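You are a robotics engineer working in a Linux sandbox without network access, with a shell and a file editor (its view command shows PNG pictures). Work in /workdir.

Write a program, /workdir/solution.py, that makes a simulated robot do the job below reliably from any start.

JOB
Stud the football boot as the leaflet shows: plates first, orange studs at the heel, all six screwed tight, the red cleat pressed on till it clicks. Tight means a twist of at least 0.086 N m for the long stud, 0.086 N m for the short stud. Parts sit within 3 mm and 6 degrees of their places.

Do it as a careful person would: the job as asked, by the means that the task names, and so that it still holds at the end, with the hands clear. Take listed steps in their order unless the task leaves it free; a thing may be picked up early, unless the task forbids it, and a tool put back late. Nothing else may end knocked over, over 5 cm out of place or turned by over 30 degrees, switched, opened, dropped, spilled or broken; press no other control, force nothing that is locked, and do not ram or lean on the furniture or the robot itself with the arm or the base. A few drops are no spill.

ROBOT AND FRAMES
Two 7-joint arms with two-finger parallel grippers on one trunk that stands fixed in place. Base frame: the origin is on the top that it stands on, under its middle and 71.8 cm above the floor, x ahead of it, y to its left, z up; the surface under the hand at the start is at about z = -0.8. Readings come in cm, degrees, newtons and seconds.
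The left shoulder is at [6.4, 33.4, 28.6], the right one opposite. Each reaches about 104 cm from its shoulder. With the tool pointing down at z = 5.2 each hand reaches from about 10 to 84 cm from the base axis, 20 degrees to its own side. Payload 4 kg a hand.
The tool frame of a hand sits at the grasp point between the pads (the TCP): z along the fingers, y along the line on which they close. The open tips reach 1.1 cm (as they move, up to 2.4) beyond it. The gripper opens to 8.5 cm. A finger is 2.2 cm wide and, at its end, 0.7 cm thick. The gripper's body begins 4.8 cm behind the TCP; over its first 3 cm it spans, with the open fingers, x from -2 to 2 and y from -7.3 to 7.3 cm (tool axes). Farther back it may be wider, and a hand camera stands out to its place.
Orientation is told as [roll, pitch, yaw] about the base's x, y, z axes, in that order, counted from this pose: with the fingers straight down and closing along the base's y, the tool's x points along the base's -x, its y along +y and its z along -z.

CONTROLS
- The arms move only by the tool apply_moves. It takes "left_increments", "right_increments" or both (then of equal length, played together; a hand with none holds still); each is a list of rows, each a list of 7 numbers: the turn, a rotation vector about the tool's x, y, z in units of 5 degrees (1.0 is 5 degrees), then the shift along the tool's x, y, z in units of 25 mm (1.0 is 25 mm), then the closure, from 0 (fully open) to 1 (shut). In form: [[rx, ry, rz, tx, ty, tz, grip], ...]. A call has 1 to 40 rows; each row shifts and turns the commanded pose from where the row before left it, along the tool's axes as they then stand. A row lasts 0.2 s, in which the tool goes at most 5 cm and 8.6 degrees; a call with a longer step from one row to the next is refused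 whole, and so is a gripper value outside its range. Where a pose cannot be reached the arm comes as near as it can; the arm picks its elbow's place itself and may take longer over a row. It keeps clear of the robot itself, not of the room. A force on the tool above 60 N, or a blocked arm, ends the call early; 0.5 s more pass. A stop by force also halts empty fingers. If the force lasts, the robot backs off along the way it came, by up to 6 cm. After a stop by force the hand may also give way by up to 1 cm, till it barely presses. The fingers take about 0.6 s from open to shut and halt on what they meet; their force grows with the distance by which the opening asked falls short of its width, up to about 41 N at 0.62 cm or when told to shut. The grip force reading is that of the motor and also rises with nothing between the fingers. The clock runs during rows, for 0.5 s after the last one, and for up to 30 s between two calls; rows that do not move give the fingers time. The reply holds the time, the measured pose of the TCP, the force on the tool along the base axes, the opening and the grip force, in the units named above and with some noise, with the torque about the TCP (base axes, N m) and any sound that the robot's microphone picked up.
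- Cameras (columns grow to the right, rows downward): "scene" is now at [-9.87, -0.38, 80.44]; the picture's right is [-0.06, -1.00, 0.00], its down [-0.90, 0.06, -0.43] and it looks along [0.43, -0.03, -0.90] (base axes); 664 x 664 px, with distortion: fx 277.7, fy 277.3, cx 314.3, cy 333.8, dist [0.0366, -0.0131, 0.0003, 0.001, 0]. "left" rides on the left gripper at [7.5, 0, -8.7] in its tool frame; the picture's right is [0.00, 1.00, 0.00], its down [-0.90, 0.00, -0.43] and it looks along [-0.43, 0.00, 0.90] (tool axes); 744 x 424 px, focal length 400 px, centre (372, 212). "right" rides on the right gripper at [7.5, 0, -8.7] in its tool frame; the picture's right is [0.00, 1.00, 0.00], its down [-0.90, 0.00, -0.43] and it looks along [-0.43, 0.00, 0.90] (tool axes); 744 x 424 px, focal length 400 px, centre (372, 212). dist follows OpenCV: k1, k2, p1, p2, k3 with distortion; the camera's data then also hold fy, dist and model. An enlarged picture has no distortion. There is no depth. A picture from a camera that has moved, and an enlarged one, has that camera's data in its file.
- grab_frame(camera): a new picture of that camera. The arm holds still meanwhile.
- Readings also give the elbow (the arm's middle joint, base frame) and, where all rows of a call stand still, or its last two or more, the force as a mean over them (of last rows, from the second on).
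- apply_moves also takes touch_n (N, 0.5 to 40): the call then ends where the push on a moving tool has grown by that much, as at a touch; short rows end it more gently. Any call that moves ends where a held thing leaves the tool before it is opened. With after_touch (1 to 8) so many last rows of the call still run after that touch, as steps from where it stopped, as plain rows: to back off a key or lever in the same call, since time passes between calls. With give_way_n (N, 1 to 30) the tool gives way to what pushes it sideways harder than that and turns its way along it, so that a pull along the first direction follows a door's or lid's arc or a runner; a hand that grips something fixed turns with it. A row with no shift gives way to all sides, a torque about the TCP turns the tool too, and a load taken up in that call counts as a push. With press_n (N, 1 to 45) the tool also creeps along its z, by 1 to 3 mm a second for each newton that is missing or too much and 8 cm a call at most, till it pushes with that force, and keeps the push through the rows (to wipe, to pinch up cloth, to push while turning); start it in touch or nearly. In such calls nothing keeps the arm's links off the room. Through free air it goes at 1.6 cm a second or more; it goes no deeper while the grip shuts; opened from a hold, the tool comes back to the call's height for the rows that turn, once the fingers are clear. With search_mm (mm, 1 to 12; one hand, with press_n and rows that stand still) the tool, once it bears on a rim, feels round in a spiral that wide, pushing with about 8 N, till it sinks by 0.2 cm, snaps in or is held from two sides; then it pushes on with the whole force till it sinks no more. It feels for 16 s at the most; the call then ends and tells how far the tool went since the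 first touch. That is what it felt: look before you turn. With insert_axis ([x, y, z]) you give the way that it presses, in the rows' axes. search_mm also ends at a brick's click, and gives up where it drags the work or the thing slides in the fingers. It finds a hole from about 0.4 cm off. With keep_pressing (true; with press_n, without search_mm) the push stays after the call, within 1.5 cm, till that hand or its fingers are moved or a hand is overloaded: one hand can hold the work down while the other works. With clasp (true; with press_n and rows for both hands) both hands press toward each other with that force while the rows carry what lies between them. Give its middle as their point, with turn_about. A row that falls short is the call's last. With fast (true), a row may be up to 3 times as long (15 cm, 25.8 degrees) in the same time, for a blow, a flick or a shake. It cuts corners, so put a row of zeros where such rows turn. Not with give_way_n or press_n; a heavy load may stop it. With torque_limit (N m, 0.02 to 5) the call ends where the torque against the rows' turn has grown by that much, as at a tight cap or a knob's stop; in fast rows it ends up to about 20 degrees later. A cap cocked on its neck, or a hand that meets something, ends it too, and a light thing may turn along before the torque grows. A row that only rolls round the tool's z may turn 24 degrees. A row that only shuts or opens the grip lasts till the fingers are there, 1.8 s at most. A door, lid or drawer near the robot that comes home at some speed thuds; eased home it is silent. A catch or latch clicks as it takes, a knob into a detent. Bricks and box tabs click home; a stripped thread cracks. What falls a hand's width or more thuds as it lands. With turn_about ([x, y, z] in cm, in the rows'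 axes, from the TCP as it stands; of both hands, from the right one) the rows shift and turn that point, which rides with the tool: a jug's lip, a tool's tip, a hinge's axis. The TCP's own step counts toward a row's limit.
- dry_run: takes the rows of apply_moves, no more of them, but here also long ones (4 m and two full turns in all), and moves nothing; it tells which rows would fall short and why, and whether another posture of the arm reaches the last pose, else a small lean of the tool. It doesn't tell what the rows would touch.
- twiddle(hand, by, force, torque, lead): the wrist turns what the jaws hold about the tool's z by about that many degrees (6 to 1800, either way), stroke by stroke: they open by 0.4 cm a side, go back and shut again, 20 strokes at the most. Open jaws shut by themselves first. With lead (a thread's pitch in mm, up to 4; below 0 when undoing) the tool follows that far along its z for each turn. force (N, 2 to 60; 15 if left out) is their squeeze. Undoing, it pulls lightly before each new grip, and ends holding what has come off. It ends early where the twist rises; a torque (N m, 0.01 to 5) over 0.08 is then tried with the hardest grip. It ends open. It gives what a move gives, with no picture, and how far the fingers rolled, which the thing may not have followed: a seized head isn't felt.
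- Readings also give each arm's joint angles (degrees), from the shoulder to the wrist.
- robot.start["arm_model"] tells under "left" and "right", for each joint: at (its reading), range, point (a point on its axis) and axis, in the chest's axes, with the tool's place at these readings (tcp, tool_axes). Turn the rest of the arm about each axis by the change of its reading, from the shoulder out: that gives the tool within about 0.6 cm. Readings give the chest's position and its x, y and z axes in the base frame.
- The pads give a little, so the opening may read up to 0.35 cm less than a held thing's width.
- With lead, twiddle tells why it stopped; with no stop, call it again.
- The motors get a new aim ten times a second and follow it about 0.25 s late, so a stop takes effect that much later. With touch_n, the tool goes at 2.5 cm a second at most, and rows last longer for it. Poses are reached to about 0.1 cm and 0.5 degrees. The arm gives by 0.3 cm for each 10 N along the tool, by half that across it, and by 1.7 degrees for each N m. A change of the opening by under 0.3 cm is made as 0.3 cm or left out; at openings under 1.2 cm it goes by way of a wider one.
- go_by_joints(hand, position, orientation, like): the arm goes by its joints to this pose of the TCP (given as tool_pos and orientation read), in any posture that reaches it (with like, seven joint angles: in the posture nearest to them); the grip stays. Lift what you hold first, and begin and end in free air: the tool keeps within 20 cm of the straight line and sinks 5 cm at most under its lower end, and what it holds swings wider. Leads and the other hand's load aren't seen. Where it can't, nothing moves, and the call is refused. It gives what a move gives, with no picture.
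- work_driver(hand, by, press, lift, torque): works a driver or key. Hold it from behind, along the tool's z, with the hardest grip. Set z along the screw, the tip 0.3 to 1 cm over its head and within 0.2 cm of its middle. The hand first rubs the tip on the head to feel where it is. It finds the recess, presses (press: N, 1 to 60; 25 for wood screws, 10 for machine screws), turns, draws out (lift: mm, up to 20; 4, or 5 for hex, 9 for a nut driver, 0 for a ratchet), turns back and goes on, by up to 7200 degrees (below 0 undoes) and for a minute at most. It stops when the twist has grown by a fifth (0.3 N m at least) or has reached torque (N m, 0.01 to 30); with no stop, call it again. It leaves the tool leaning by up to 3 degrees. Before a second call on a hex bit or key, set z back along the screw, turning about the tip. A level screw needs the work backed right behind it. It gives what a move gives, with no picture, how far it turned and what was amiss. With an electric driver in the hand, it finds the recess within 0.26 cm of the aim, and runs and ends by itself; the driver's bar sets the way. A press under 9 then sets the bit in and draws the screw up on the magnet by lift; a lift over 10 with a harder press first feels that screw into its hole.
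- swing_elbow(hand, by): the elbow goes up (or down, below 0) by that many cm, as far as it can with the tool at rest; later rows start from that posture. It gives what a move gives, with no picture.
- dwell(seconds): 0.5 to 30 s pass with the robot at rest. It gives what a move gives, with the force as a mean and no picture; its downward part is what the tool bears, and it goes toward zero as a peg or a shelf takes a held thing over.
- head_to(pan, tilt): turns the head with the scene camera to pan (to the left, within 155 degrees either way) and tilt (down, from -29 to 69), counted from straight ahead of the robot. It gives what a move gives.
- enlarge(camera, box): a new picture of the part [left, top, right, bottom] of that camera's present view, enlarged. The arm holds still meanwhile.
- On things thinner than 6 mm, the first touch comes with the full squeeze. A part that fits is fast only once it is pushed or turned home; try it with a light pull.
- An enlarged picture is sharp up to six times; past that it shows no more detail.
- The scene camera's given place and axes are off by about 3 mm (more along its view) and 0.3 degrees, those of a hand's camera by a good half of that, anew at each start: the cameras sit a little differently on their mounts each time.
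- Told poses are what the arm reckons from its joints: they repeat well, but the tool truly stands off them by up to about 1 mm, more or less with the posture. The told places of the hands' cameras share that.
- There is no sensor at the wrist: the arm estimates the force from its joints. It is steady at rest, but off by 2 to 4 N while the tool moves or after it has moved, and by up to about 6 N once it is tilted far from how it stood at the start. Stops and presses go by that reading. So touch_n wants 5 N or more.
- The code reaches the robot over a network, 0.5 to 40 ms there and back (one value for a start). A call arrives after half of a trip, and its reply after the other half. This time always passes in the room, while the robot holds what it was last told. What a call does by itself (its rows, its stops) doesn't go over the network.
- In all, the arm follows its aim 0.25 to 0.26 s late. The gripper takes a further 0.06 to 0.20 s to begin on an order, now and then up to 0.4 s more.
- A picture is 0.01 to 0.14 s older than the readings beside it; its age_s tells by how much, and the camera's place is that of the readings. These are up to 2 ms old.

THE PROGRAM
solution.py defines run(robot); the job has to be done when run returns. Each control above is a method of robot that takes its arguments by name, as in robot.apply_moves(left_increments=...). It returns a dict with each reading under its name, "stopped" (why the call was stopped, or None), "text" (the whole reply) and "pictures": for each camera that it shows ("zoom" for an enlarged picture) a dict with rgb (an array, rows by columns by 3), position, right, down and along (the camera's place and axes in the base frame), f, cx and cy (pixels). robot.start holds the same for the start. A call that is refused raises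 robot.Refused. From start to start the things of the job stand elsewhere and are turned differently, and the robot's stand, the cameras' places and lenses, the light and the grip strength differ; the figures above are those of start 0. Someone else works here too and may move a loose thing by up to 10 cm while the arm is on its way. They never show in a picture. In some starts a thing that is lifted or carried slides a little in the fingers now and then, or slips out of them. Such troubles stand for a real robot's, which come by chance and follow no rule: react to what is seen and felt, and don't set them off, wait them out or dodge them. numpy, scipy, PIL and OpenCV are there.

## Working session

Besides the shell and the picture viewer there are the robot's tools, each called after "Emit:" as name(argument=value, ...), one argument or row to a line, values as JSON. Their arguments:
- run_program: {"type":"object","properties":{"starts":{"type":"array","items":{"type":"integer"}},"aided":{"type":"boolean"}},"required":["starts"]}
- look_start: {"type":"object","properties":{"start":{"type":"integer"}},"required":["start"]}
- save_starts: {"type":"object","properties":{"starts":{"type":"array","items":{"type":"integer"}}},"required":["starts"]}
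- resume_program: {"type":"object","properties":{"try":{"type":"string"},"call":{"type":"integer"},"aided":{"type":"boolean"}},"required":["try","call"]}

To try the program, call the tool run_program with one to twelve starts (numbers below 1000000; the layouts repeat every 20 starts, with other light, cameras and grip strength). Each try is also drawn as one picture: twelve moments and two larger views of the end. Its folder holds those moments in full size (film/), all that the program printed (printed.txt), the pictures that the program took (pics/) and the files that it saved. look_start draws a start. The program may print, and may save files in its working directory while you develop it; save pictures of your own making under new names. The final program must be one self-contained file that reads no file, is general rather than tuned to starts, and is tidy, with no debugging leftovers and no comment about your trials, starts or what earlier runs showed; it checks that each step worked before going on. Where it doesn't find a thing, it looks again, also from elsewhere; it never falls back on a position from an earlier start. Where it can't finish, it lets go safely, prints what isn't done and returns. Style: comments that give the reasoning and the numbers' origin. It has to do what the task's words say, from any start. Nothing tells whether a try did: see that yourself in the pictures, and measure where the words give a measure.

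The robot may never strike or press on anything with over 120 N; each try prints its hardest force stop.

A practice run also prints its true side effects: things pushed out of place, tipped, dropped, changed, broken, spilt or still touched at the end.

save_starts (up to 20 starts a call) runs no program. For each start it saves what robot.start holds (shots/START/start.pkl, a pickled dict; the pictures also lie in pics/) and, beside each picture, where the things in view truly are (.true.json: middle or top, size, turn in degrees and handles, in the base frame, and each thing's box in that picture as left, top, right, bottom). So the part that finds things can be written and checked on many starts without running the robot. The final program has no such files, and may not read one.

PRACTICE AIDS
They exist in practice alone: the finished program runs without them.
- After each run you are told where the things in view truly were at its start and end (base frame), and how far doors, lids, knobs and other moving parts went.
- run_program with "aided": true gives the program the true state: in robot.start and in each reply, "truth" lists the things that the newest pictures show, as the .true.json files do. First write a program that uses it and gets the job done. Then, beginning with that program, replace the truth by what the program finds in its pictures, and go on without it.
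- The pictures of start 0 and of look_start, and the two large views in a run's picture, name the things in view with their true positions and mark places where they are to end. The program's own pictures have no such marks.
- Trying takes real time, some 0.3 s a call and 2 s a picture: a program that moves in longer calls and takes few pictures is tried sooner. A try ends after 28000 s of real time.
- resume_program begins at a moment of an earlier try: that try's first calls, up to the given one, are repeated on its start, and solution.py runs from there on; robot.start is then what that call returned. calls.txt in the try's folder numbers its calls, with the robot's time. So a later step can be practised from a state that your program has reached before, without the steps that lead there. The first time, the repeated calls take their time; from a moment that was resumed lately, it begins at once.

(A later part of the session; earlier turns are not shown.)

View /workdir/pics/a.png

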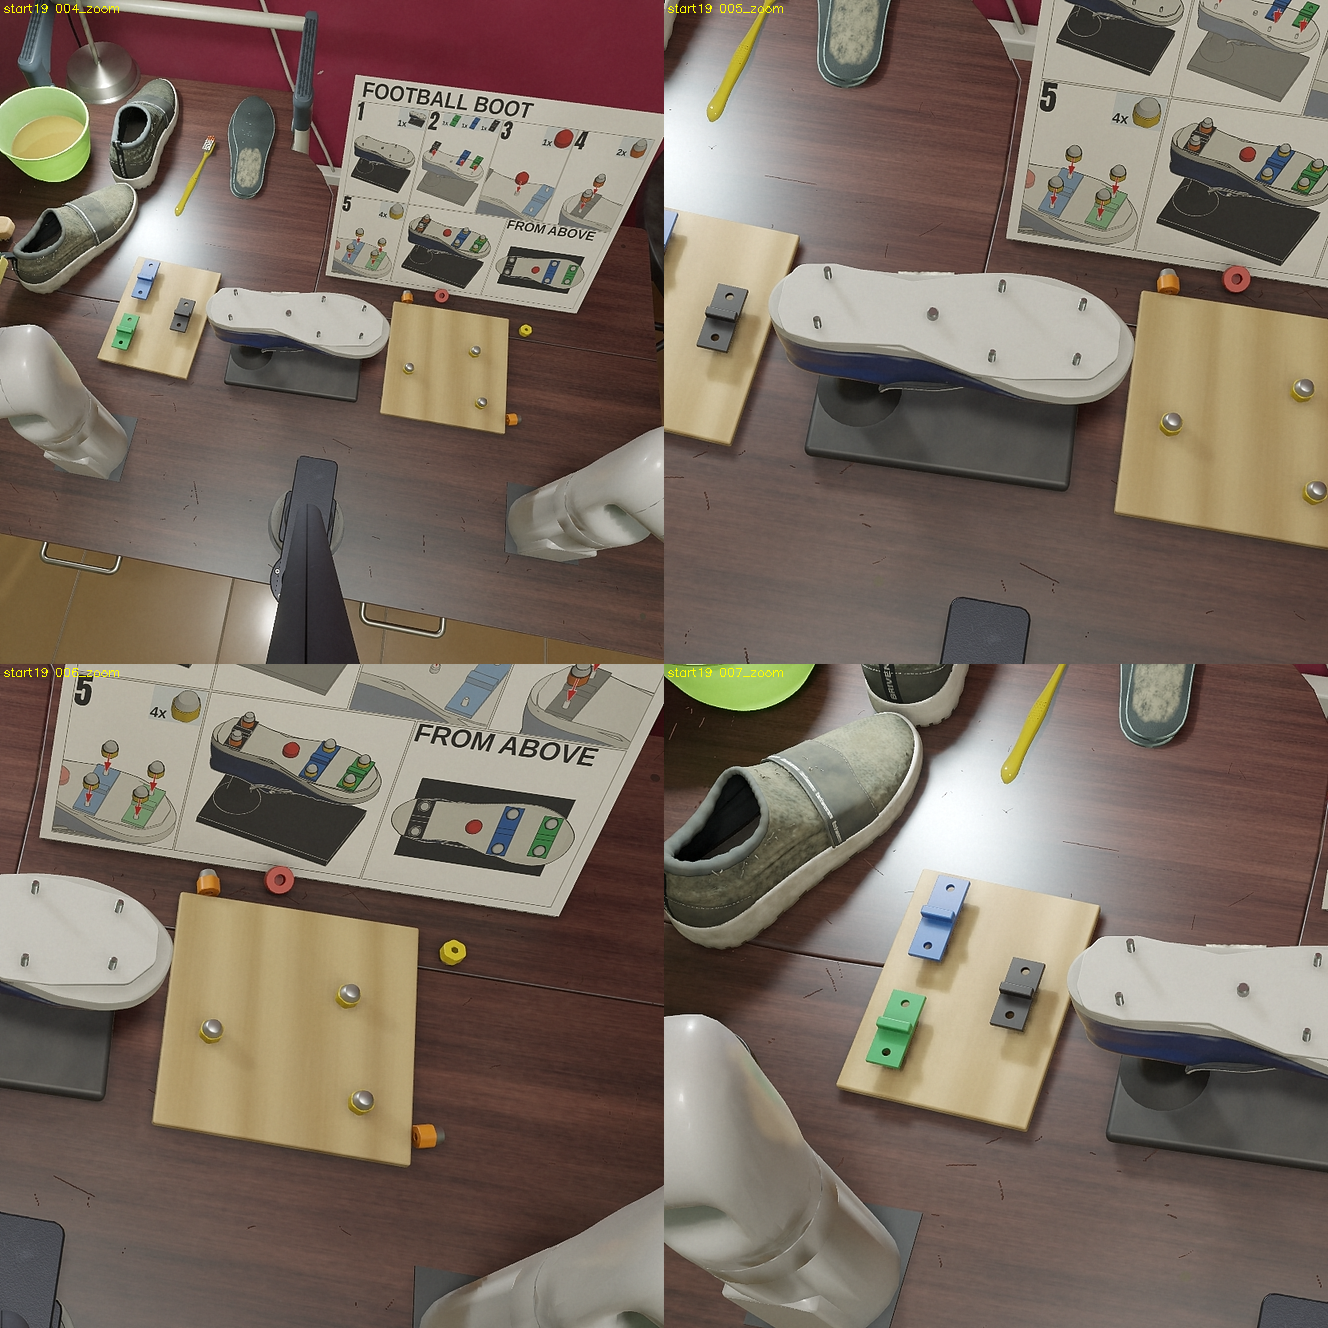

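View /workdir/pics/b.png

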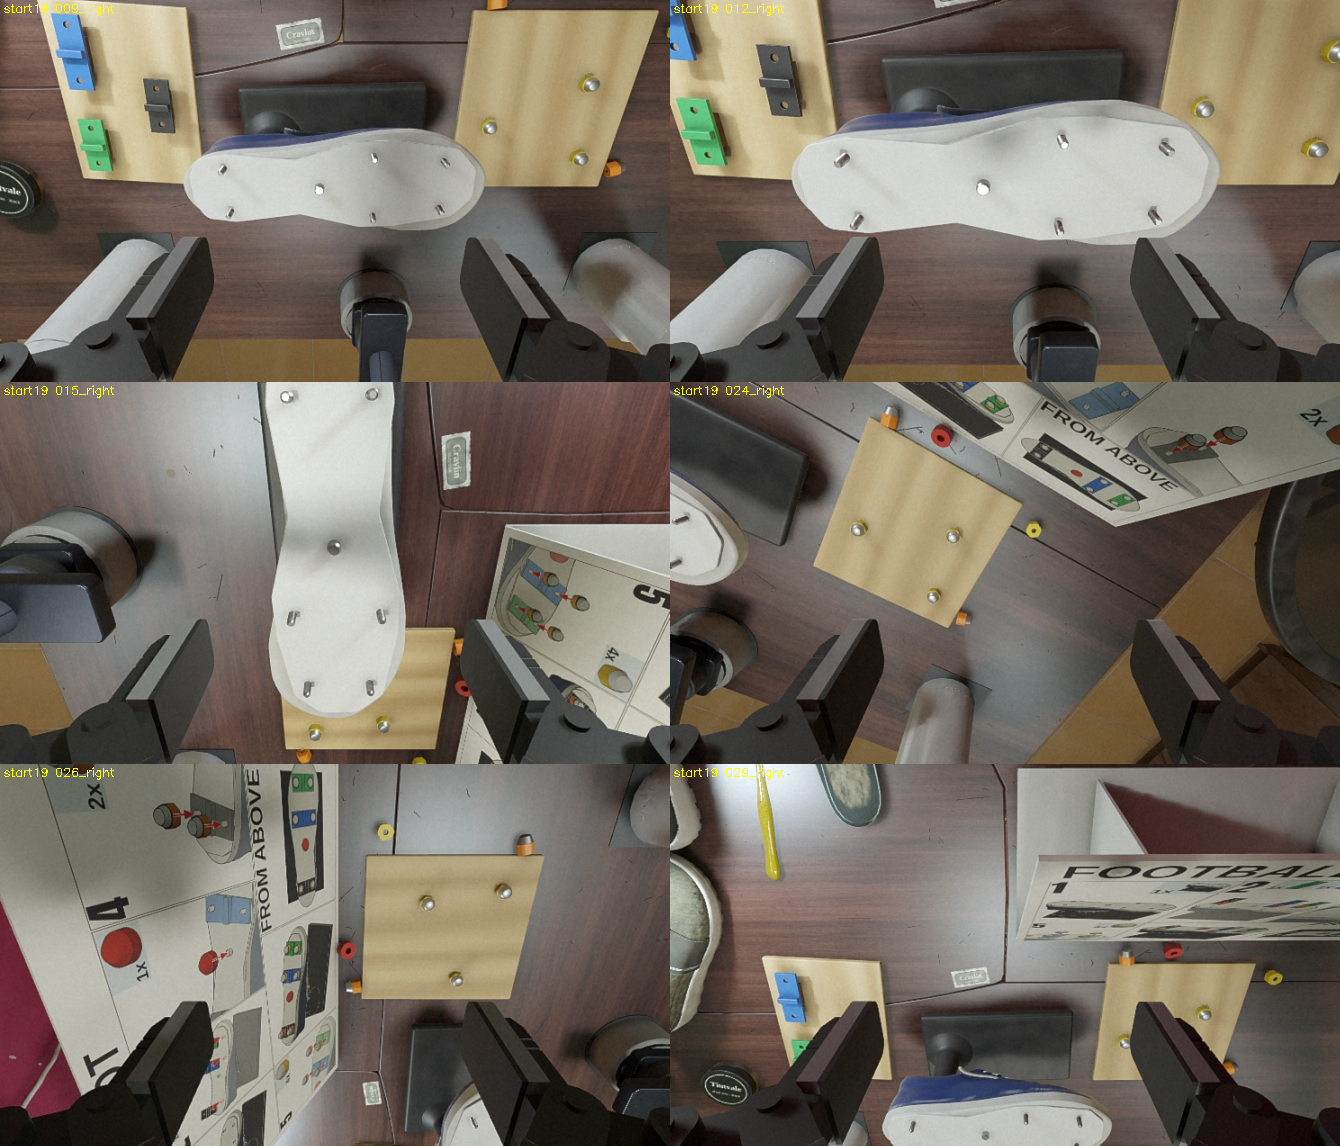

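```bash
cd /workdir && cat src/x_run4.py src/x_run6.py; for r in 006 007 008 009 010 011 012; do echo "== $r"; cut -c1-260 runs/${r}_start0/printed.txt | head -14; done; grep -l twiddle runs/*/solution.py
```

```text
import time
def run(robot):
  try:
    H=Hand(robot,'right'); H.closure=1; T0=time.time()
    def tr(r,tag):
        t=[t for t in r['truth'] if t['name']=='short stud' and t['centre'][2]>10][0]
        b=[t for t in r['truth'] if 'boot' in t['name']]
        extra=[l[:250] for l in r['text'].split('\n') if not l.startswith(('left_','right_','chest','head','clock')) and 'joints allow' not in l]
        print(tag,r['clock'],H.p,r['right_orientation'][2],'F',H.force,'Tz',r['right_wrist_torque'][2],'gap',H.gap,r['right_gripper_force'],'|',t['centre'][:2],t['yaw'],t['foot_top_z'][0],[(x['centre'][:2],x['yaw']) for x in b][:1],extra)
    Z=[248,170,496,311]
    def rows(rs,tag,**kw):
        r=H.take(robot.apply_moves(right_increments=[[float(x) for x in q] for q in rs],**kw))
        if tag: tr(r,tag)
        return r
    def roll(deg,dz,g,step=22):
        n=int(np.ceil(abs(deg)/step))
        return [[0,0,deg/n/5,0,0,dz/n/2.5,g]]*n
    still=lambda g,n=1:[[0]*6+[g]]*n
    up=lambda d,g:[[0,0,0,0,0,-d/2.5,g]]
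    op=1-2.35/8.5; cl=1-1.35/8.5
    A=dict(turn_about=[-.5,0,0])
    last=None
    for k in range(9):
        rows(still(op)+roll(-wrap(210-H.reply['right_orientation'][2]),0,op,8)+still(op)+still(cl),'',**A)
        r=rows(roll(66,0,cl,8),'turn',torque_limit=0.3,**A)
        if r['stopped']: 
            rows(still(cl,3),'rest')
            if last: break
            last=1
    snap(H,'s',Z)
  finally: dump(robot)
import time
def run(robot):
  try:
    H=Hand(robot,'right'); H.closure=1; T0=time.time()
    def tr(r,tag):
        t=[t for t in r['truth'] if t['name']=='short stud' and t['centre'][2]>10][0]
        b=[t for t in r['truth'] if 'boot' in t['name']]
        extra=[l[:250] for l in r['text'].split('\n') if not l.startswith(('left_','right_','chest','head','clock')) and 'joints allow' not in l]
        print(tag,r['clock'],H.p,r['right_orientation'][2],'F',H.force,'T',r['right_wrist_torque'],'gap',H.gap,r['right_gripper_force'],'|',t['centre'][:2],t['yaw'],t['foot_top_z'][0],[(x['centre'][:2],x['yaw']) for x in b][:1],extra)
    Z=[248,170,496,311]
    def rows(rs,tag,**kw):
        r=H.take(robot.apply_moves(right_increments=[[float(x) for x in q] for q in rs],**kw))
        if tag: tr(r,tag)
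        return r
    def roll(deg,dz,g,step=22):
        n=int(np.ceil(abs(deg)/step))
        return [[0,0,deg/n/5,0,0,dz/n/2.5,g]]*n
    still=lambda g,n=1:[[0]*6+[g]]*n
    up=lambda d,g:[[0,0,0,0,0,-d/2.5,g]]
    op=1-2.35/8.5; cl=1-1.35/8.5
    A=dict(turn_about=[-.5,0,0])
    back=lambda g:rows(still(op)+roll(-wrap(210-H.reply['right_orientation'][2]),0,op,8)+still(op)+still(g)+still(g,3),'back',**A)
    back(1)
    for k in range(13): rows(roll(5,0,1,2.5)+still(1,3),'s',**A)
    for k in range(3):
        back(1)
        rows(roll(66,0,1,8)+still(1,3),'turn',**A)
    snap(H,'s',Z)
  finally: dump(robot)
== 006
travel [28. 48. 38.][-35.  -7.   0.  99.  -0.  87. 145.] 4.0 left [28.0, 47.98, 38.01] [0.0, 0.0, 70.2] F [0.0, 1.0, -2.0] T [0.03, 0.04, 0.08] gap 8.53 0.1 q [-29.9, -6.6, 4.0, 99.2, 0.5, 87.4, 143.7] None []
travel [25. 15. 30.][68. 29.  0. 69. -0. 82. 27.] 13.7 right [24.93, 14.99, 30.02] [0.1, -0.2, -84.9] F [-0.5, 0.7, -1.2] T [-0.09, -0.16, -0.11] gap 8.53 0.1 q [66.8, 29.3, -2.9, 68.7, 1.6, 82.2, 25.6] None []
move [22.2 27.3 20. ] 15.8 right [22.15, 27.3, 19.97] [0.1, 0.0, -85.0] F [0.2, 1.2, -1.5] T [-0.36, -0.04, -0.18] gap 8.53 0.0 q [74.4, 48.5, -1.4, 51.7, 1.2, 79.8, 19.5] None []
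move [22.2 27.3  8. ] 17.7 right [22.13, 27.27, 7.98] [0.1, 0.0, -85.0] F [1.6, 0.1, -1.1] T [-0.04, 0.14, -0.01] gap 8.53 0.0 q [74.1, 54.6, -1.9, 62.0, 1.9, 63.4, 19.0] None []
move [22.2 27.3  8. ] 19.7 right [22.12, 27.27, 7.99] [0.1, 0.0, -85.0] F [1.6, 0.0, -1.1] T [-0.03, 0.13, -0.01] gap 2.56 0.1 q [74.1, 54.6, -1.9, 62.1, 1.9, 63.4, 19.0] None []
move [22.2  27.3   4.05] 21.0 right [22.18, 27.31, 4.11] [0.1, 0.1, -85.0] F [0.5, 2.1, -0.2] T [-0.16, 0.12, 0.05] gap 2.56 0.4 q [73.9, 57.5, -2.1, 63.6, 2.1, 58.9, 18.9] None []
move [22.22 27.29  3.99] 22.1 right [22.18, 27.3, 4.11] [0.1, 0.1, -85.0] F [0.4, 2.2, -0.2] T [-0.17, 0.09, 0.05] gap 2.56 0.1 q [73.9, 57.5, -2.1, 63.6, 2.1, 58.9, 18.9] None []
move [22.24 27.29  3.93] 23.3 right [22.19, 27.3, 4.11] [0.0, 0.1, -85.0] F [0.1, 1.0, 1.8] T [-0.18, 0.09, 0.06] gap 2.6 0.2 q [73.9, 57.5, -2.1, 63.5, 2.1, 58.9, 18.9] None []
move [22.24 27.29  3.93] 25.8 right [22.22, 27.27, 4.16] [0.0, 0.2, -85.0] F [-0.1, 1.2, 2.0] T [-0.21, 0.06, 0.09] gap 0.8 40.6 q [73.8, 57.4, -2.1, 63.7, 2.0, 58.8, 19.0] None []
move [22.2 27.3 24. ] 28.2 right [22.14, 27.24, 23.99] [0.0, 0.2, -85.0] F [-0.2, 1.1, 0.0] T [-0.11, -0.04, -0.07] gap 0.8 41.1 q [74.3, 47.3, -1.4, 46.6, 1.0, 85.9, 19.7] None []
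move [24.06 -8.36 24.  ] 31.5 right [24.01, -8.39, 23.99] [0.0, 0.1, -92.9] F [-0.6, 2.0, -1.2] T [-0.23, -0.13, 0.01] gap 0.8 41.1 q [53.6, 4.3, 0.1, 115.4, -0.1, 60.2, 33.7] None []
move [24.06 -8.36 18.8 ] 32.9 right [24.01, -8.45, 18.8] [0.0, 0.1, -92.9] F [0.4, 0.8, -3.0] T [-0.02, -0.07, -0.14] gap 0.8 40.8 q [53.1, 8.9, -0.4, 121.5, 0.0, 49.5, 33.7] None []
move [24.11 -8.27 18.8 ] 34.0 right [24.06, -8.33, 18.77] [0.0, 0.1, -92.9] F [-0.4, 0.7, -3.6] T [-0.05, -0.17, -0.11] gap 0.8 40.8 q [53.1, 9.1, -0.4, 121.4, 0.0, 49.5, 33.6] None []
move [24.11 -8.3  18.83] 35.1 right [24.06, -8.33, 18.78] [0.0, 0.1, -92.9] F [-0.4, 0.7, -3.5] T [-0.05, -0.15, -0.13] gap 0.8 40.8 q [53.1, 9.1, -0.4, 121.4, 0.0, 49.5, 33.6] None []
== 007
first 69.2 right [26.12, -8.46, 17.65] [0.1, -0.2, 77.0] F [-1.4, 0.2, -1.0] T [-0.2, -0.12, -0.06] gap 1.81 41.3 q [111.6, 39.4, 94.7, 122.5, -43.2, 68.3, -99.3] []
   TRUE [([24.5, 0.4, 7.2], -93.0, 0, [-0.8, 15.3]), ([26.1, -8.5, 15.7], -102.0, 0, [15.0, 16.5])]
up 70.3 right [26.09, -8.46, 18.0] [0.2, -0.2, 76.9] F [-0.9, 1.5, -1.7] T [-0.3, -0.02, -0.14] gap 2.56 0.1 q [111.8, 39.1, 95.1, 122.1, -42.7, 68.8, -99.8] []
   TRUE [([24.5, 0.4, 7.2], -93.0, 0, [-0.8, 15.3]), ([26.1, -8.5, 15.7], -102.0, 0, [15.0, 16.5])]
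regrip 75.6 right [26.12, -8.56, 18.03] [-0.1, -0.1, -23.1] F [-1.4, -2.5, -1.0] T [-0.02, -0.08, -0.01] gap 1.76 19.2 q [-5.7, 41.6, -88.2, 118.8, 45.9, 68.0, 53.7] []
   TRUE [([24.5, 0.4, 7.2], -93.0, 0, [-0.8, 15.3]), ([26.1, -8.5, 15.7], -102.0, 0, [15.0, 16.5])]
turn 80.9 right [26.07, -8.51, 17.88] [-0.1, -0.2, 16.7] F [0.6, -3.1, -2.2] T [-0.44, 0.25, 0.06] gap 1.68 17.3 q [111.1, 47.1, 101.8, 122.4, -47.6, 76.0, -152.8] []
   TRUE [([24.5, 0.4, 7.2], -93.0, 0, [-0.8, 15.3]), ([26.2, -8.5, 15.7], -50.0, 0, [14.9, 16.4])]
regrip 88.3 right [26.09, -8.52, 18.04] [-0.1, 0.2, -30.1] F [-3.5, -1.1, -0.7] T [-0.35, 0.0, -0.06] gap 1.68 19.6 q [-5.8, 38.3, -84.8, 118.7, 42.7, 64.7, 50.7] []
   TRUE [([24.5, 0.4, 7.2], -93.0, 0, [-0.8, 15.3]), ([26.2, -8.5, 15.7], -52.0, 0, [14.9, 16.4])]
turn 90.3 right [26.18, -8.44, 18.01] [-0.3, 0.0, -89.0] F [-1.8, 1.3, -0.7] T [-0.33, -0.41, -0.03] gap 1.68 18.9 q [5.6, 20.1, -56.2, 118.8, 21.1, 51.7, 17.5] ['stopped in row 4 (right hand): the torque grew by the amount asked; the commanded pose is now the
   TRUE [([24.5, 0.4, 7.2], -93.0, 0, [-0.8, 15.3]), ([26.2, -8.5, 15.7], -111.0, 0, [14.9, 16.4])]
regrip 94.8 right [26.23, -8.48, 17.97] [0.1, 0.0, 53.6] F [3.2, 1.3, -1.2] T [-0.13, 0.06, 0.07] gap 1.68 18.0 q [-5.2, 48.5, -94.2, 118.7, 50.8, 74.2, 124.2] []
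   TRUE [([24.5, 0.4, 7.2], -93.0, 0, [-0.8, 15.3]), ([26.2, -8.5, 15.7], -104.0, 0, [14.9, 16.4])]
== 008
first 10 70.6 [26.11 -8.57 17.69] 106.8 F [-0.6 -3.9  3.6] Tz 0.0 gap 1.81 40.7 q3,7 17.4 -118.1 | [26.2, -8.6] -72.0 15.0 []
up 13 72.2 [26.12 -8.45 18.04] 106.7 F [-0.6 -0.9 -1.1] Tz 0.04 gap 2.56 0.1 q3,7 17.4 -118.7 | [26.2, -8.6] -73.0 15.0 []
r8 19 78.7 [26.13 -8.47 17.99] -12.9 F [ 0.7  1.1 -0.7] Tz -0.1 gap 2.56 0.1 q3,7 -23.8 109.5 | [26.2, -8.6] -73.0 15.0 []
r11 25 83.6 [26.13 -8.42 18.06] 106.8 F [-0.3  1.3  0.7] Tz -0.06 gap 2.56 0.1 q3,7 16.7 -118.7 | [26.2, -8.6] -73.0 15.0 []
r14 28 87.9 [26.15 -8.44 18.05] -13.0 F [-0.2  1.   0. ] Tz -0.03 gap 2.6 0.0 q3,7 -72.5 80.3 | [26.2, -8.6] -73.0 15.0 []
r14 31 90.2 [26.14 -8.41 17.97] -133.1 F [-1.6  1.9 -1.8] Tz 0.05 gap 2.56 0.1 q3,7 -30.6 -13.9 | [26.2, -8.6] -73.0 15.0 []
scan 34 93.1 [26.29 -8.51 18.4 ] -133.1 F [-0.2  0.2  3.5] Tz -0.01 gap 1.4 40.7 q3,7 -30.7 -13.3 | [26.2, -8.6] -69.0 15.0 []
scan 40 96.8 [26.2  -8.56 18.38] -133.1 F [ 0.7 -1.1  1.3] Tz 0.02 gap 1.44 32.9 q3,7 -30.7 -13.9 | [26.2, -8.6] -68.0 15.0 []
scan 45 99.8 [26.24 -8.51 18.48] -133.1 F [1.8 0.  1.6] Tz 0.1 gap 1.36 25.7 q3,7 -30.7 -13.6 | [26.1, -8.7] -70.0 15.0 []
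scan 48 102.1 [26.26 -8.5  18.58] -133.3 F [2.4 0.4 2.6] Tz -0.05 gap 1.27 23.7 q3,7 -30.7 -13.7 | [26.1, -8.7] -72.0 15.0 []
scan 51 104.5 [26.18 -8.54 18.66] -133.0 F [2.  0.  0.4] Tz -0.06 gap 1.2 18.1 q3,7 -30.8 -13.5 | [26.1, -8.7] -72.0 15.0 []
scan 55 107.8 [26.14 -8.4  18.93] -133.1 F [-0.2  2.4  2.5] Tz -0.11 gap 0.8 0.0 q3,7 -30.9 -13.2 | [26.1, -8.7] -74.0 15.0 []
scan 59 110.8 [26.19 -8.48 18.88] -133.2 F [ 2.   0.2 -0.1] Tz -0.01 gap 0.84 1.1 q3,7 -30.8 -13.4 | [26.1, -8.7] -74.0 15.0 []
down 61 112.5 [26.12 -8.45 18.43] -133.2 F [ 1.6  1.3 -1.4] Tz -0.07 gap 2.65 0.0 q3,7 -30.7 -13.3 | [26.1, -8.7] -74.0 15.0 []
== 009
first 6 68.8 [26.1  -8.5  17.63] 146.7 F [-0.1 -1.  -0.1] Tz -0.02 gap 1.81 41.3 q3,7 11.3 -80.1 | [26.1, -8.5] -33.0 15.0 []
up 8 69.9 [26.15 -8.48 17.89] 146.9 F [-1.2  2.7 -1.7] Tz -0.08 gap 2.37 0.1 q3,7 11.3 -79.9 | [26.1, -8.5] -33.0 15.0 []
back 14 76.1 [26.16 -8.53 17.91] 26.9 F [-1.2 -1.2 -0.7] Tz -0.04 gap 1.72 18.9 q3,7 -27.9 147.0 | [26.1, -8.5] -35.0 15.0 []
turn 25 81.1 [26.11 -8.5  17.86] 146.8 F [ 2.6 -1.1 -1.9] Tz 0.0 gap 1.68 17.2 q3,7 13.0 -80.0 | [26.1, -8.5] 80.0 15.0 []
back 32 87.2 [26.2  -8.49 17.88] 27.1 F [ 2.5 -1.6 -1.2] Tz 0.05 gap 1.76 19.7 q3,7 -27.3 147.6 | [26.1, -8.5] 80.0 15.0 []
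turn 43 92.2 [26.17 -8.55 17.85] 146.6 F [ 3.  -0.8 -1.9] Tz -0.01 gap 1.68 17.1 q3,7 13.1 -79.5 | [26.1, -8.5] -146.0 14.9 []
back 50 98.3 [26.14 -8.54 17.9 ] 26.8 F [-0.8 -0.8  0.2] Tz -0.07 gap 1.81 19.6 q3,7 -27.5 147.4 | [26.1, -8.5] -146.0 14.9 []
turn 63 104.6 [26.19 -8.59 17.85] 146.5 F [ 1.2 -1.5  0. ] Tz 0.02 gap 1.68 16.9 q3,7 13.1 -79.7 | [26.1, -8.5] -12.0 14.9 []
back 71 111.3 [26.16 -8.52 17.91] 27.1 F [ 0.1 -1.2  2.8] Tz 0.12 gap 1.81 19.9 q3,7 -32.8 145.2 | [26.1, -8.5] -12.0 14.9 []
turn 80 116.3 [26.08 -8.49 17.82] 147.0 F [ 0.1 -1.1 -0.6] Tz -0.08 gap 1.76 19.3 q3,7 6.4 -81.8 | [26.1, -8.5] 112.0 14.8 []
back 86 122.4 [26.16 -8.51 17.92] 27.1 F [ 0.9 -1.2 -0.5] Tz 0.01 gap 1.81 23.3 q3,7 -33.3 144.9 | [26.1, -8.5] 112.0 14.8 []
turn 95 127.3 [26.07 -8.49 17.85] 147.2 F [-2.2  2.4  0.6] Tz -0.1 gap 1.81 22.9 q3,7 9.2 -80.9 | [26.1, -8.5] -129.0 14.7 []
side 97 129.3 [26.58 -8.5  17.34] 176.8 F [1.3 1.  0.8] Tz 0.08 gap 2.37 0.1 q3,7 4.1 -51.9 | [26.1, -8.5] -129.0 14.7 []
back 102 132.1 [26.64 -8.25 17.34] -149.9 F [ 2.2  1.6 -1.3] Tz 0.07 gap 1.68 19.8 q3,7 -2.3 -20.4 | [26.1, -8.5] -128.0 14.7 []
== 010
turn 232.6 [26.57 -8.93 17.33] 144.3 F [-1.4  1.3 -1.1] Tz 0.16 gap 1.76 20.7 | [26.1, -8.6] 86.0 14.6 [([24.5, 0.3], -93.0)] []
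turn 239.6 [26.52 -8.98 17.34] 143.8 F [-0.2 -2.6 -0.2] Tz 0.11 gap 1.68 17.1 | [26.1, -8.7] 78.0 14.6 [([24.5, 0.2], -93.0)] []
turn 244.8 [26.71 -8.68 17.29] -172.3 F [-2.1  3.   0.1] Tz 0.08 gap 1.68 19.2 | [26.1, -8.8] 78.0 14.6 [([24.5, 0.1], -93.0)] ['stopped in row 5 (right hand): the torque grew by the amount asked; the commanded pose is now the measured one']
rest 246.0 [26.73 -8.7  17.27] -172.5 F [-2.9  2.5  0.3] Tz 0.17 gap 1.68 19.6 | [26.1, -8.8] 77.0 14.6 [([24.6, 0.1], -93.0)] []
turn 250.0 [26.77 -8.93 17.11] 177.2 F [-0.9  1.3 -1.4] Tz 0.14 gap 1.72 20.8 | [26.2, -8.9] 69.0 14.6 [([24.6, 0.0], -93.0)] ['stopped in row 6 (right hand): the torque grew by the amount asked; the commanded pose is now the measured one']
rest 251.1 [26.77 -8.97 17.06] 177.3 F [-0.3 -0.3 -2.5] Tz 0.1 gap 1.68 20.0 | [26.2, -9.0] 65.0 14.6 [([24.6, 0.0], -93.0)] []
== 011
back 229.3 [26.63 -8.24 17.4 ] -149.7 F [ 0.   3.6 -2.9] T [-0.01, -0.07, 0.05] gap 1.68 18.0 | [26.1, -8.5] 144.0 14.6 [([24.5, 0.4], -93.0)] []
turn 231.4 [26.65 -8.66 17.36] 170.1 F [-0.5  2.3 -1.4] T [-0.54, -0.07, 0.16] gap 1.68 18.3 | [26.1, -8.6] 105.0 14.6 [([24.5, 0.4], -93.0)] []
back 234.8 [26.56 -8.29 17.37] -149.8 F [ 0.3  0.9 -0.7] T [-0.19, 0.05, 0.12] gap 1.72 18.7 | [26.1, -8.6] 103.0 14.6 [([24.5, 0.3], -93.0)] []
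s 236.1 [26.61 -8.33 17.35] -152.9 F [-1.8  0.2 -0.7] T [-0.18, -0.13, 0.11] gap 1.68 18.9 | [26.1, -8.6] 97.0 14.6 [([24.5, 0.3], -93.0)] []
s 237.5 [26.63 -8.37 17.35] -155.8 F [ 1.1  0.6 -1.3] T [-0.18, -0.07, 0.25] gap 1.72 19.8 | [26.1, -8.6] 96.0 14.6 [([24.5, 0.3], -93.0)] []
s 239.6 [26.64 -8.42 17.34] -158.9 F [ 1.9  2.1 -1.1] T [-0.31, 0.15, 0.15] gap 1.68 18.9 | [26.1, -8.6] 92.0 14.6 [([24.5, 0.3], -93.0)] []
s 240.9 [26.61 -8.43 17.34] -161.9 F [ 0.5  0.7 -0.8] T [-0.33, 0.05, 0.17] gap 1.72 19.5 | [26.1, -8.6] 92.0 14.6 [([24.5, 0.3], -93.0)] []
s 242.2 [26.62 -8.45 17.35] -164.8 F [0.1 1.1 0.1] T [-0.35, -0.06, 0.11] gap 1.76 20.4 | [26.1, -8.6] 92.0 14.6 [([24.5, 0.3], -93.0)] []
s 243.6 [26.63 -8.48 17.36] -167.9 F [0.4 1.5 0.8] T [-0.3, -0.05, 0.1] gap 1.76 21.3 | [26.1, -8.6] 92.0 14.6 [([24.5, 0.3], -93.0)] []
s 244.9 [26.68 -8.51 17.37] -170.6 F [-0.2  1.9 -0.5] T [-0.56, -0.21, 0.14] gap 1.76 21.1 | [26.1, -8.6] 92.0 14.6 [([24.5, 0.3], -93.0)] []
s 246.3 [26.68 -8.53 17.38] -173.6 F [-0.3  1.5 -1.2] T [-0.49, -0.19, 0.15] gap 1.81 21.9 | [26.1, -8.6] 92.0 14.6 [([24.5, 0.3], -93.0)] []
s 247.6 [26.69 -8.56 17.39] -176.8 F [ 0.8  2.  -1.6] T [-0.49, -0.01, 0.13] gap 1.81 21.8 | [26.1, -8.6] 92.0 14.6 [([24.5, 0.3], -93.0)] []
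s 248.9 [26.71 -8.62 17.41] -179.8 F [ 1.1 -0.3 -1. ] T [-0.27, 0.07, 0.16] gap 1.81 21.6 | [26.1, -8.6] 92.0 14.6 [([24.5, 0.3], -93.0)] []
s 250.3 [26.71 -8.65 17.42] 177.2 F [ 0.4  1.3 -1.5] T [-0.43, 0.1, 0.18] gap 1.81 21.8 | [26.1, -8.6] 92.0 14.6 [([24.5, 0.3], -93.0)] []
== 012
back 269.2 [26.59 -8.37 17.48] -150.1 F [ 1.3 -1.4 -0.9] T [-0.21, -0.1, -0.05] gap 1.72 40.7 | [26.1, -8.7] 91.0 14.6 [([24.5, 0.3], -93.0)] []
s 270.8 [26.61 -8.45 17.39] -155.0 F [ 1.6 -1.5 -0.5] T [-0.39, -0.09, -0.07] gap 1.68 40.9 | [26.1, -8.7] 91.0 14.6 [([24.5, 0.2], -93.0)] []
s 272.3 [26.65 -8.49 17.4 ] -159.8 F [ 1.3 -1.4 -0.8] T [-0.32, 0.1, 0.14] gap 1.68 40.8 | [26.1, -8.7] 90.0 14.6 [([24.5, 0.2], -93.0)] []
s 273.8 [26.68 -8.53 17.42] -164.7 F [ 1.8 -2.6 -0.4] T [-0.43, -0.07, 0.11] gap 1.68 40.9 | [26.1, -8.7] 86.0 14.6 [([24.5, 0.2], -93.0)] []
s 275.4 [26.69 -8.58 17.42] -169.6 F [ 2.2 -2.7  0.1] T [-0.28, 0.11, 0.32] gap 1.68 41.1 | [26.1, -8.7] 82.0 14.6 [([24.5, 0.2], -93.0)] []
s 276.9 [26.72 -8.63 17.41] -174.6 F [ 2.7 -2.8  0.7] T [-0.06, -0.02, 0.43] gap 1.72 40.1 | [26.1, -8.7] 78.0 14.6 [([24.5, 0.2], -93.0)] []
s 278.4 [26.68 -8.67 17.44] -179.7 F [ 1.8 -2.9  0.3] T [-0.15, 0.0, 0.42] gap 1.76 40.5 | [26.1, -8.7] 78.0 14.6 [([24.5, 0.2], -93.0)] []
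s 280.0 [26.67 -8.74 17.44] 175.2 F [ 1.  -3.5  0.8] T [-0.04, -0.15, 0.25] gap 1.76 40.9 | [26.1, -8.7] 77.0 14.6 [([24.5, 0.2], -93.0)] []
s 281.5 [26.61 -8.81 17.34] 170.2 F [-0.6 -4.   0.6] T [-0.1, -0.26, 0.27] gap 1.81 41.2 | [26.1, -8.7] 75.0 14.6 [([24.5, 0.2], -93.0)] []
s 283.1 [26.57 -8.85 17.34] 165.2 F [-1.1 -4.  -0.9] T [-0.08, -0.34, 0.17] gap 1.81 40.4 | [26.1, -8.7] 75.0 14.6 [([24.5, 0.2], -93.0)] []
s 284.6 [26.59 -8.89 17.35] 160.1 F [-1.5 -3.8 -0.9] T [-0.04, -0.45, 0.11] gap 1.81 40.3 | [26.1, -8.7] 75.0 14.6 [([24.5, 0.2], -93.0)] []
s 286.1 [26.56 -8.92 17.35] 155.0 F [-2.2 -2.8  0. ] T [-0.24, -0.28, 0.01] gap 1.76 40.9 | [26.1, -8.7] 75.0 14.6 [([24.5, 0.2], -93.0)] []
s 287.7 [26.53 -8.94 17.36] 149.8 F [-3.9 -2.2  0.1] T [-0.16, -0.43, 0.0] gap 1.72 41.2 | [26.1, -8.7] 75.0 14.6 [([24.5, 0.2], -93.0)] []
s 289.2 [26.5  -8.97 17.37] 144.8 F [-1.5 -4.  -0.2] T [-0.06, -0.24, 0.1] gap 1.68 41.0 | [26.1, -8.7] 75.0 14.6 [([24.5, 0.2], -93.0)] []
runs/005_start0/solution.py
runs/006_start0/solution.py
runs/008_start0/solution.py
```

```bash
cd /workdir && for r in 005 006 008; do echo "== $r"; grep -n twiddle runs/${r}_start0/solution.py runs/${r}_start0/calls.txt | cut -c1-300; done; tail -n 8 runs/005_start0/printed.txt | cut -c1-700; echo; tail -n 5 runs/008_start0/printed.txt | cut -c1-700; echo; tail -n 16 runs/006_start0/printed.txt | cut -c1-330; tail -n 30 runs/009_start0/printed.txt | cut -c1-150
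```

```text
== 005
runs/005_start0/solution.py:189:        r=Rh.take(robot.twiddle(hand='right',by=240,force=15,torque=0.15,lead=1.0)); Rh.show('twiddle'); tr(snap(Rh,'s',Z),'short stud',Rh.p)
== 006
runs/006_start0/solution.py:189:        r=Rh.take(robot.twiddle(hand='right',by=240,force=15,torque=0.15,lead=1.0)); Rh.show('twiddle'); tr(snap(Rh,'s',Z),'short stud',Rh.p)
runs/006_start0/calls.txt:36:36 93.5 s twiddle
runs/006_start0/calls.txt:38:38 121.9 s twiddle
runs/006_start0/calls.txt:40:40 141.2 s twiddle
runs/006_start0/calls.txt:42:42 171.2 s twiddle
== 008
runs/008_start0/solution.py:192:        tr(H.take(robot.twiddle(hand='right',**kw)),str(kw))
runs/008_start0/calls.txt:49:49 114.6 s twiddle
runs/008_start0/calls.txt:50:50 116.7 s twiddle
runs/008_start0/calls.txt:51:51 118.7 s twiddle
runs/008_start0/calls.txt:52:52 120.8 s twiddle
runs/008_start0/calls.txt:53:53 122.8 s twiddle
runs/008_start0/calls.txt:54:54 124.8 s twiddle
runs/008_start0/calls.txt:55:55 126.9 s twiddle
  File "solution.py", line 179, in run
    L.travel([22.2,27.3,10],down(-85)); L.move(closure=.7,rest=3); exact(L,[22.2,27.3,1.65+2.4]); L.move(closure=1,rest=5)
    ~~~~~~~~^^^^^^^^^^^^^^^^^^^^^^^^^^
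  File "solution.py", line 157, in travel
    self.take(self.robot.go_by_joints(hand=self.name,position=p.tolist(),orientation=rpy.tolist(),like=q.tolist()))
                                                                                                       ^^^^^^^^
AttributeError: 'NoneType' object has no attribute 'tolist'

{'by': 1500, 'force': 15, 'lead': 0.8, 'torque': 0.15} 73 118.7 [26.21 -8.6  18.96] -133.1 F [ 1.9  2.5 -1. ] Tz 0.03 gap 0.0 30.7 q3,7 -30.8 -12.5 | [26.0, -8.7] -76.0 15.0 ['fingers rolled: 0.0', 'strokes: 0', 'stopped: the jaws are shut, and hold nothing']
{'by': 90, 'force': 15, 'lead': 0.8, 'torque': 0.15} 76 120.8 [26.21 -8.6  18.96] -133.1 F [ 1.7  2.5 -1. ] Tz 0.04 gap 0.0 29.9 q3,7 -30.8 -12.5 | [26.0, -8.7] -76.0 15.0 ['fingers rolled: 0.0', 'strokes: 0', 'stopped: the jaws are shut, and hold nothing']
{'by': 90, 'force': 15, 'lead': 0.8, 'torque': 0.3} 80 122.8 [26.21 -8.6  18.96] -133.1 F [ 1.8  2.5 -1. ] Tz 0.03 gap 0.0 30.8 q3,7 -30.8 -12.5 | [26.0, -8.7] -76.0 15.0 ['fingers rolled: 0.0', 'strokes: 0', 'stopped: the jaws are shut, and hold nothing']
{'by': 90, 'force': 15, 'lead': 0.8, 'torque': 0.5} 84 124.8 [26.21 -8.6  18.96] -133.1 F [ 1.8  2.4 -0.9] Tz 0.05 gap 0.0 30.3 q3,7 -30.8 -12.5 | [26.0, -8.7] -76.0 15.0 ['fingers rolled: 0.0', 'strokes: 0', 'stopped: the jaws are shut, and hold nothing']
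{'by': 90, 'force': 15, 'lead': 0.8, 'torque': 1.0} 87 126.9 [26.21 -8.6  18.96] -133.1 F [ 1.9  2.4 -0.9] Tz 0.03 gap 0.0 30.1 q3,7 -30.8 -12.5 | [26.0, -8.7] -76.0 15.0 ['fingers rolled: 0.0', 'strokes: 0', 'stopped: the jaws are shut, and hold nothing']

move [24.62  1.67 17.97] 194.7 right [24.53, 1.72, 18.02] [0.0, 0.0, -60.0] F [-0.3, 0.5, -0.1] T [-0.1, -0.19, -0.13] gap 2.16 40.8 q [49.4, 21.1, -16.2, 107.0, 7.2, 52.9, 51.0] None []
move [24.66  1.58 17.95] 195.9 right [24.65, 1.59, 17.92] [0.0, 0.0, -60.0] F [0.0, 0.2, 0.3] T [-0.12, -0.09, -0.06] gap 2.16 40.7 q [49.2, 21.2, -16.2, 107.2, 7.3, 52.7, 51.1] None []
   TRUE [([24.7, 1.6, 16.1], 40.0, 0, [15.3, 16.9])]
move [24.66  1.58 16.55] 198.1 right [24.65, 1.62, 17.34] [0.0, 0.0, -60.0] F [0.1, -0.5, 0.4] T [-0.03, 0.06, -0.11] gap 2.16 41.1 q [49.3, 21.8, -16.2, 107.6, 7.5, 51.7, 50.9] stopped in row 8 (right hand): the force on the tool changed by as much as was asked; the commanded pose now lies on the row's line, as far along as the
   TRUE [([24.7, 1.6, 15.6], 40.0, 0, [14.8, 16.4])]
move [24.65  1.62 17.34] 200.0 right [24.68, 1.66, 17.34] [0.1, 0.1, -60.0] F [-1.0, -0.9, 10.2] T [-0.12, 0.09, -0.11] gap 2.16 40.7 q [49.3, 21.7, -16.2, 107.7, 7.6, 51.5, 50.9] None []
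   TRUE [([24.7, 1.7, 15.6], 40.0, 0, [14.8, 16.4])]
move [24.68  1.66 17.34] 202.0 right [24.73, 1.77, 17.29] [0.3, 0.1, -60.0] F [-1.0, -2.0, 20.4] T [-0.14, 0.11, -0.11] gap 2.16 40.9 q [49.3, 21.8, -16.2, 107.7, 7.7, 51.2, 50.7] None []
   TRUE [([24.8, 1.8, 15.5], 41.0, 2, [14.7, 16.4])]
move [24.73  1.77 17.29] 204.0 right [24.73, 1.97, 16.35] [0.2, 0.1, -60.1] F [2.1, 1.9, 0.0] T [-0.2, 0.36, 0.1] gap 2.11 40.6 q [49.6, 22.9, -16.1, 108.1, 8.2, 49.9, 50.2] stopped in row 7 (right hand): the force on the tool passed its limit at 60 N (the readings are from after the stop); the commanded pose is now the measured
   TRUE [([24.7, 2.1, 15.2], 49.0, 25, [13.8, 16.5])]
move [24.73  1.97 16.35] 205.3 right [24.74, 2.08, 16.48] [0.5, 0.1, -60.0] F [-0.3, -0.2, 2.1] T [-0.21, 0.18, 0.16] gap 2.11 41.0 q [49.7, 22.8, -16.2, 108.1, 8.4, 49.9, 49.9] stopped in row 3 (right hand): the force on the tool passed its limit at 60 N (the readings are from after the stop); the commanded pose is now the meas
   TRUE [([24.7, 2.2, 15.3], 49.0, 25, [13.9, 16.6])]
move [24.74  2.08 16.48] 207.1 right [24.73, 2.1, 16.54] [0.4, 0.1, -60.0] F [-0.1, 1.3, -0.4] T [-0.2, 0.0, 0.01] gap 3.36 0.2 q [49.7, 22.8, -16.2, 107.9, 8.3, 50.1, 50.0] None ['stops so far: 2, the hardest at 60 N']
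move [24.74  2.08 22.48] 208.6 right [24.78, 2.11, 22.5] [0.5, 0.1, -59.9] F [-1.1, 0.6, -1.9] T [-0.05, -0.36, 0.02] gap 3.36 0.0 q [48.3, 17.9, -17.5, 102.1, 6.3, 60.4, 51.9] None ['stops so far: 2, the hardest at 60 N']
   TRUE [([25.0, 2.2, 15.3], 46.0, 23, [14.0, 16.6])]
turn 142 153.8 [26.57 -8.86 17.31] 144.0 F [ 0.8 -1.2 -0.9] Tz -0.14 gap 1.81 23.8 q3,7 4.4 -84.3 | [26.1, -8.5] -33.0 14.7 []
back 147 157.8 [26.62 -8.23 17.43] -150.1 F [3.1 1.1 0.8] Tz 0.03 gap 1.68 19.3 q3,7 -8.0 -23.2 | [26.1, -8.5] -36.0 14.7 []
turn 154 160.1 [26.59 -8.88 17.41] 143.8 F [ 2.1 -3.6 -1. ] Tz -0.02 gap 1.68 19.6 q3,7 3.2 -85.0 | [26.1, -8.5] -103.0 14.7 []
back 160 164.1 [26.6  -8.24 17.37] -149.9 F [-0.5  2.2 -0.7] Tz 0.04 gap 1.81 24.4 q3,7 -9.2 -23.2 | [26.1, -8.5] -103.0 14.7 []
turn 165 166.4 [26.56 -8.85 17.36] 144.0 F [-1.2 -0.8  0.3] Tz 0.16 gap 1.81 23.3 q3,7 2.2 -84.7 | [26.1, -8.5] -169.0 14.7 []
back 170 170.0 [26.6  -8.24 17.38] -149.8 F [-0.4  1.1 -3.2] Tz 0.06 gap 1.68 19.8 q3,7 -10.1 -23.5 | [26.1, -8.5] -171.0 14.7 []
turn 177 172.3 [26.55 -8.85 17.32] 144.0 F [ 2.  -2.5 -2.1] Tz -0.09 gap 1.68 19.4 q3,7 1.4 -85.5 | [26.1, -8.5] 123.0 14.6 []
back 183 176.3 [26.56 -8.26 17.37] -150.0 F [-0.3  0.2  0.4] Tz 0.0 gap 1.81 23.9 q3,7 -10.9 -24.2 | [26.1, -8.5] 122.0 14.6 []
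turn 190 179.4 [26.53 -8.84 17.36] 144.2 F [ 0.6 -3.8 -2. ] Tz -0.13 gap 1.81 23.9 q3,7 0.5 -85.1 | [26.1, -8.5] 57.0 14.6 []
back 196 183.8 [26.59 -8.25 17.34] -150.0 F [ 0.9 -0.2 -1. ] Tz 0.07 gap 1.68 19.9 q3,7 -11.8 -24.2 | [26.1, -8.5] 54.0 14.6 []
turn 202 186.2 [26.56 -8.86 17.32] 144.0 F [-0.5 -1.  -1.3] Tz 0.0 gap 1.68 20.6 q3,7 -0.1 -85.6 | [26.1, -8.5] -12.0 14.6 []
back 207 189.8 [26.6  -8.24 17.35] -150.0 F [-0.3  1.8 -1.2] Tz 0.02 gap 1.81 23.6 q3,7 -12.4 -24.8 | [26.1, -8.5] -12.0 14.6 []
turn 213 192.1 [26.56 -8.85 17.33] 143.9 F [ 1.1 -4.5 -1.4] Tz 0.05 gap 1.81 23.9 q3,7 -0.7 -86.1 | [26.1, -8.5] -78.0 14.6 []
back 219 196.1 [26.61 -8.21 17.41] -149.9 F [ 3.6 -2.  -0.8] Tz -0.09 gap 1.68 19.5 q3,7 -13.1 -24.6 | [26.1, -8.5] -81.0 14.6 []
turn 228 199.1 [26.57 -8.89 17.39] 144.7 F [ 2.6 -0.7 -1.3] Tz 0.06 gap 1.68 19.3 q3,7 -1.5 -85.8 | [26.1, -8.5] -147.0 14.6 ['stopped in row 9 (right
rest 231 200.3 [26.57 -8.89 17.39] 144.7 F [ 1.5  0.  -1.3] Tz 0.04 gap 1.68 19.5 q3,7 -1.5 -85.8 | [26.1, -8.5] -147.0 14.6 []
back 236 204.4 [26.57 -8.23 17.38] -148.8 F [-0.2  3.7 -0.5] Tz -0.01 gap 1.81 40.8 q3,7 -13.7 -24.2 | [26.1, -8.5] -147.0 14.6 []
more 239 205.9 [26.59 -8.26 17.38] -151.5 F [-0.7  3.4  0.1] Tz 0.04 gap 1.81 40.4 q3,7 -13.2 -26.7 | [26.1, -8.5] -149.0 14.6 []
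more 242 207.5 [26.6  -8.29 17.4 ] -154.7 F [-0.3  3.6 -0.4] Tz 0.09 gap 1.81 40.8 q3,7 -12.6 -29.6 | [26.1, -8.5] -153.0 14.6 []
more 245 209.0 [26.61 -8.32 17.4 ] -157.8 F [-1.3  2.8 -1.6] Tz 0.1 gap 1.81 41.0 q3,7 -12.1 -32.5 | [26.1, -8.5] -156.0 14.6 []
more 248 210.5 [26.63 -8.33 17.38] -160.6 F [-0.9  2.7 -1.3] Tz 0.12 gap 1.81 40.6 q3,7 -11.6 -35.1 | [26.1, -8.5] -159.0 14.6 []
more 251 212.1 [26.64 -8.36 17.38] -163.8 F [-0.3  3.5 -2.3] Tz 0.04 gap 1.81 41.1 q3,7 -11.0 -38.0 | [26.1, -8.5] -162.0 14.6 []
more 254 213.6 [26.65 -8.44 17.37] -166.9 F [ 0.5  3.6 -2. ] Tz -0.02 gap 1.81 41.1 q3,7 -10.4 -40.8 | [26.1, -8.5] -165.0 14.6 []
more 257 215.2 [26.65 -8.46 17.37] -169.6 F [ 0.6  3.8 -1.6] Tz 0.02 gap 1.81 41.2 q3,7 -9.9 -43.3 | [26.1, -8.5] -167.0 14.6 []
more 260 216.7 [26.65 -8.49 17.37] -172.7 F [-0.6  3.6 -1.6] Tz 0.1 gap 1.81 40.6 q3,7 -9.4 -46.2 | [26.1, -8.5] -171.0 14.6 []
more 263 218.8 [26.65 -8.57 17.38] 177.2 F [-0.6  2.2 -0.8] Tz 0.01 gap 1.81 40.6 q3,7 -7.6 -55.6 | [26.1, -8.5] 179.0 14.6 []
more 268 221.0 [26.66 -8.66 17.37] 167.3 F [-0.1  1.8 -2. ] Tz -0.04 gap 1.81 40.7 q3,7 -5.9 -64.7 | [26.1, -8.5] 169.0 14.6 []
more 272 223.1 [26.62 -8.75 17.38] 157.4 F [ 0.9  1.  -0.5] Tz 0.02 gap 1.81 40.7 q3,7 -4.2 -73.9 | [26.1, -8.5] 160.0 14.6 []
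more 276 225.3 [26.58 -8.83 17.38] 147.2 F [-0.1  0.7 -0.2] Tz 0.06 gap 1.81 41.0 q3,7 -2.5 -83.4 | [26.1, -8.5] 149.0 14.6 []
off 277 226.4 [26.53 -8.87 20.41] 147.2 F [-1.8  1.8 -1.5] Tz -0.1 gap 2.37 0.0 q3,7 -2.6 -83.2 | [26.1, -8.5] 149.0 14.6 []grep: runs/005_start0/calls.txt: No such file or directory
```

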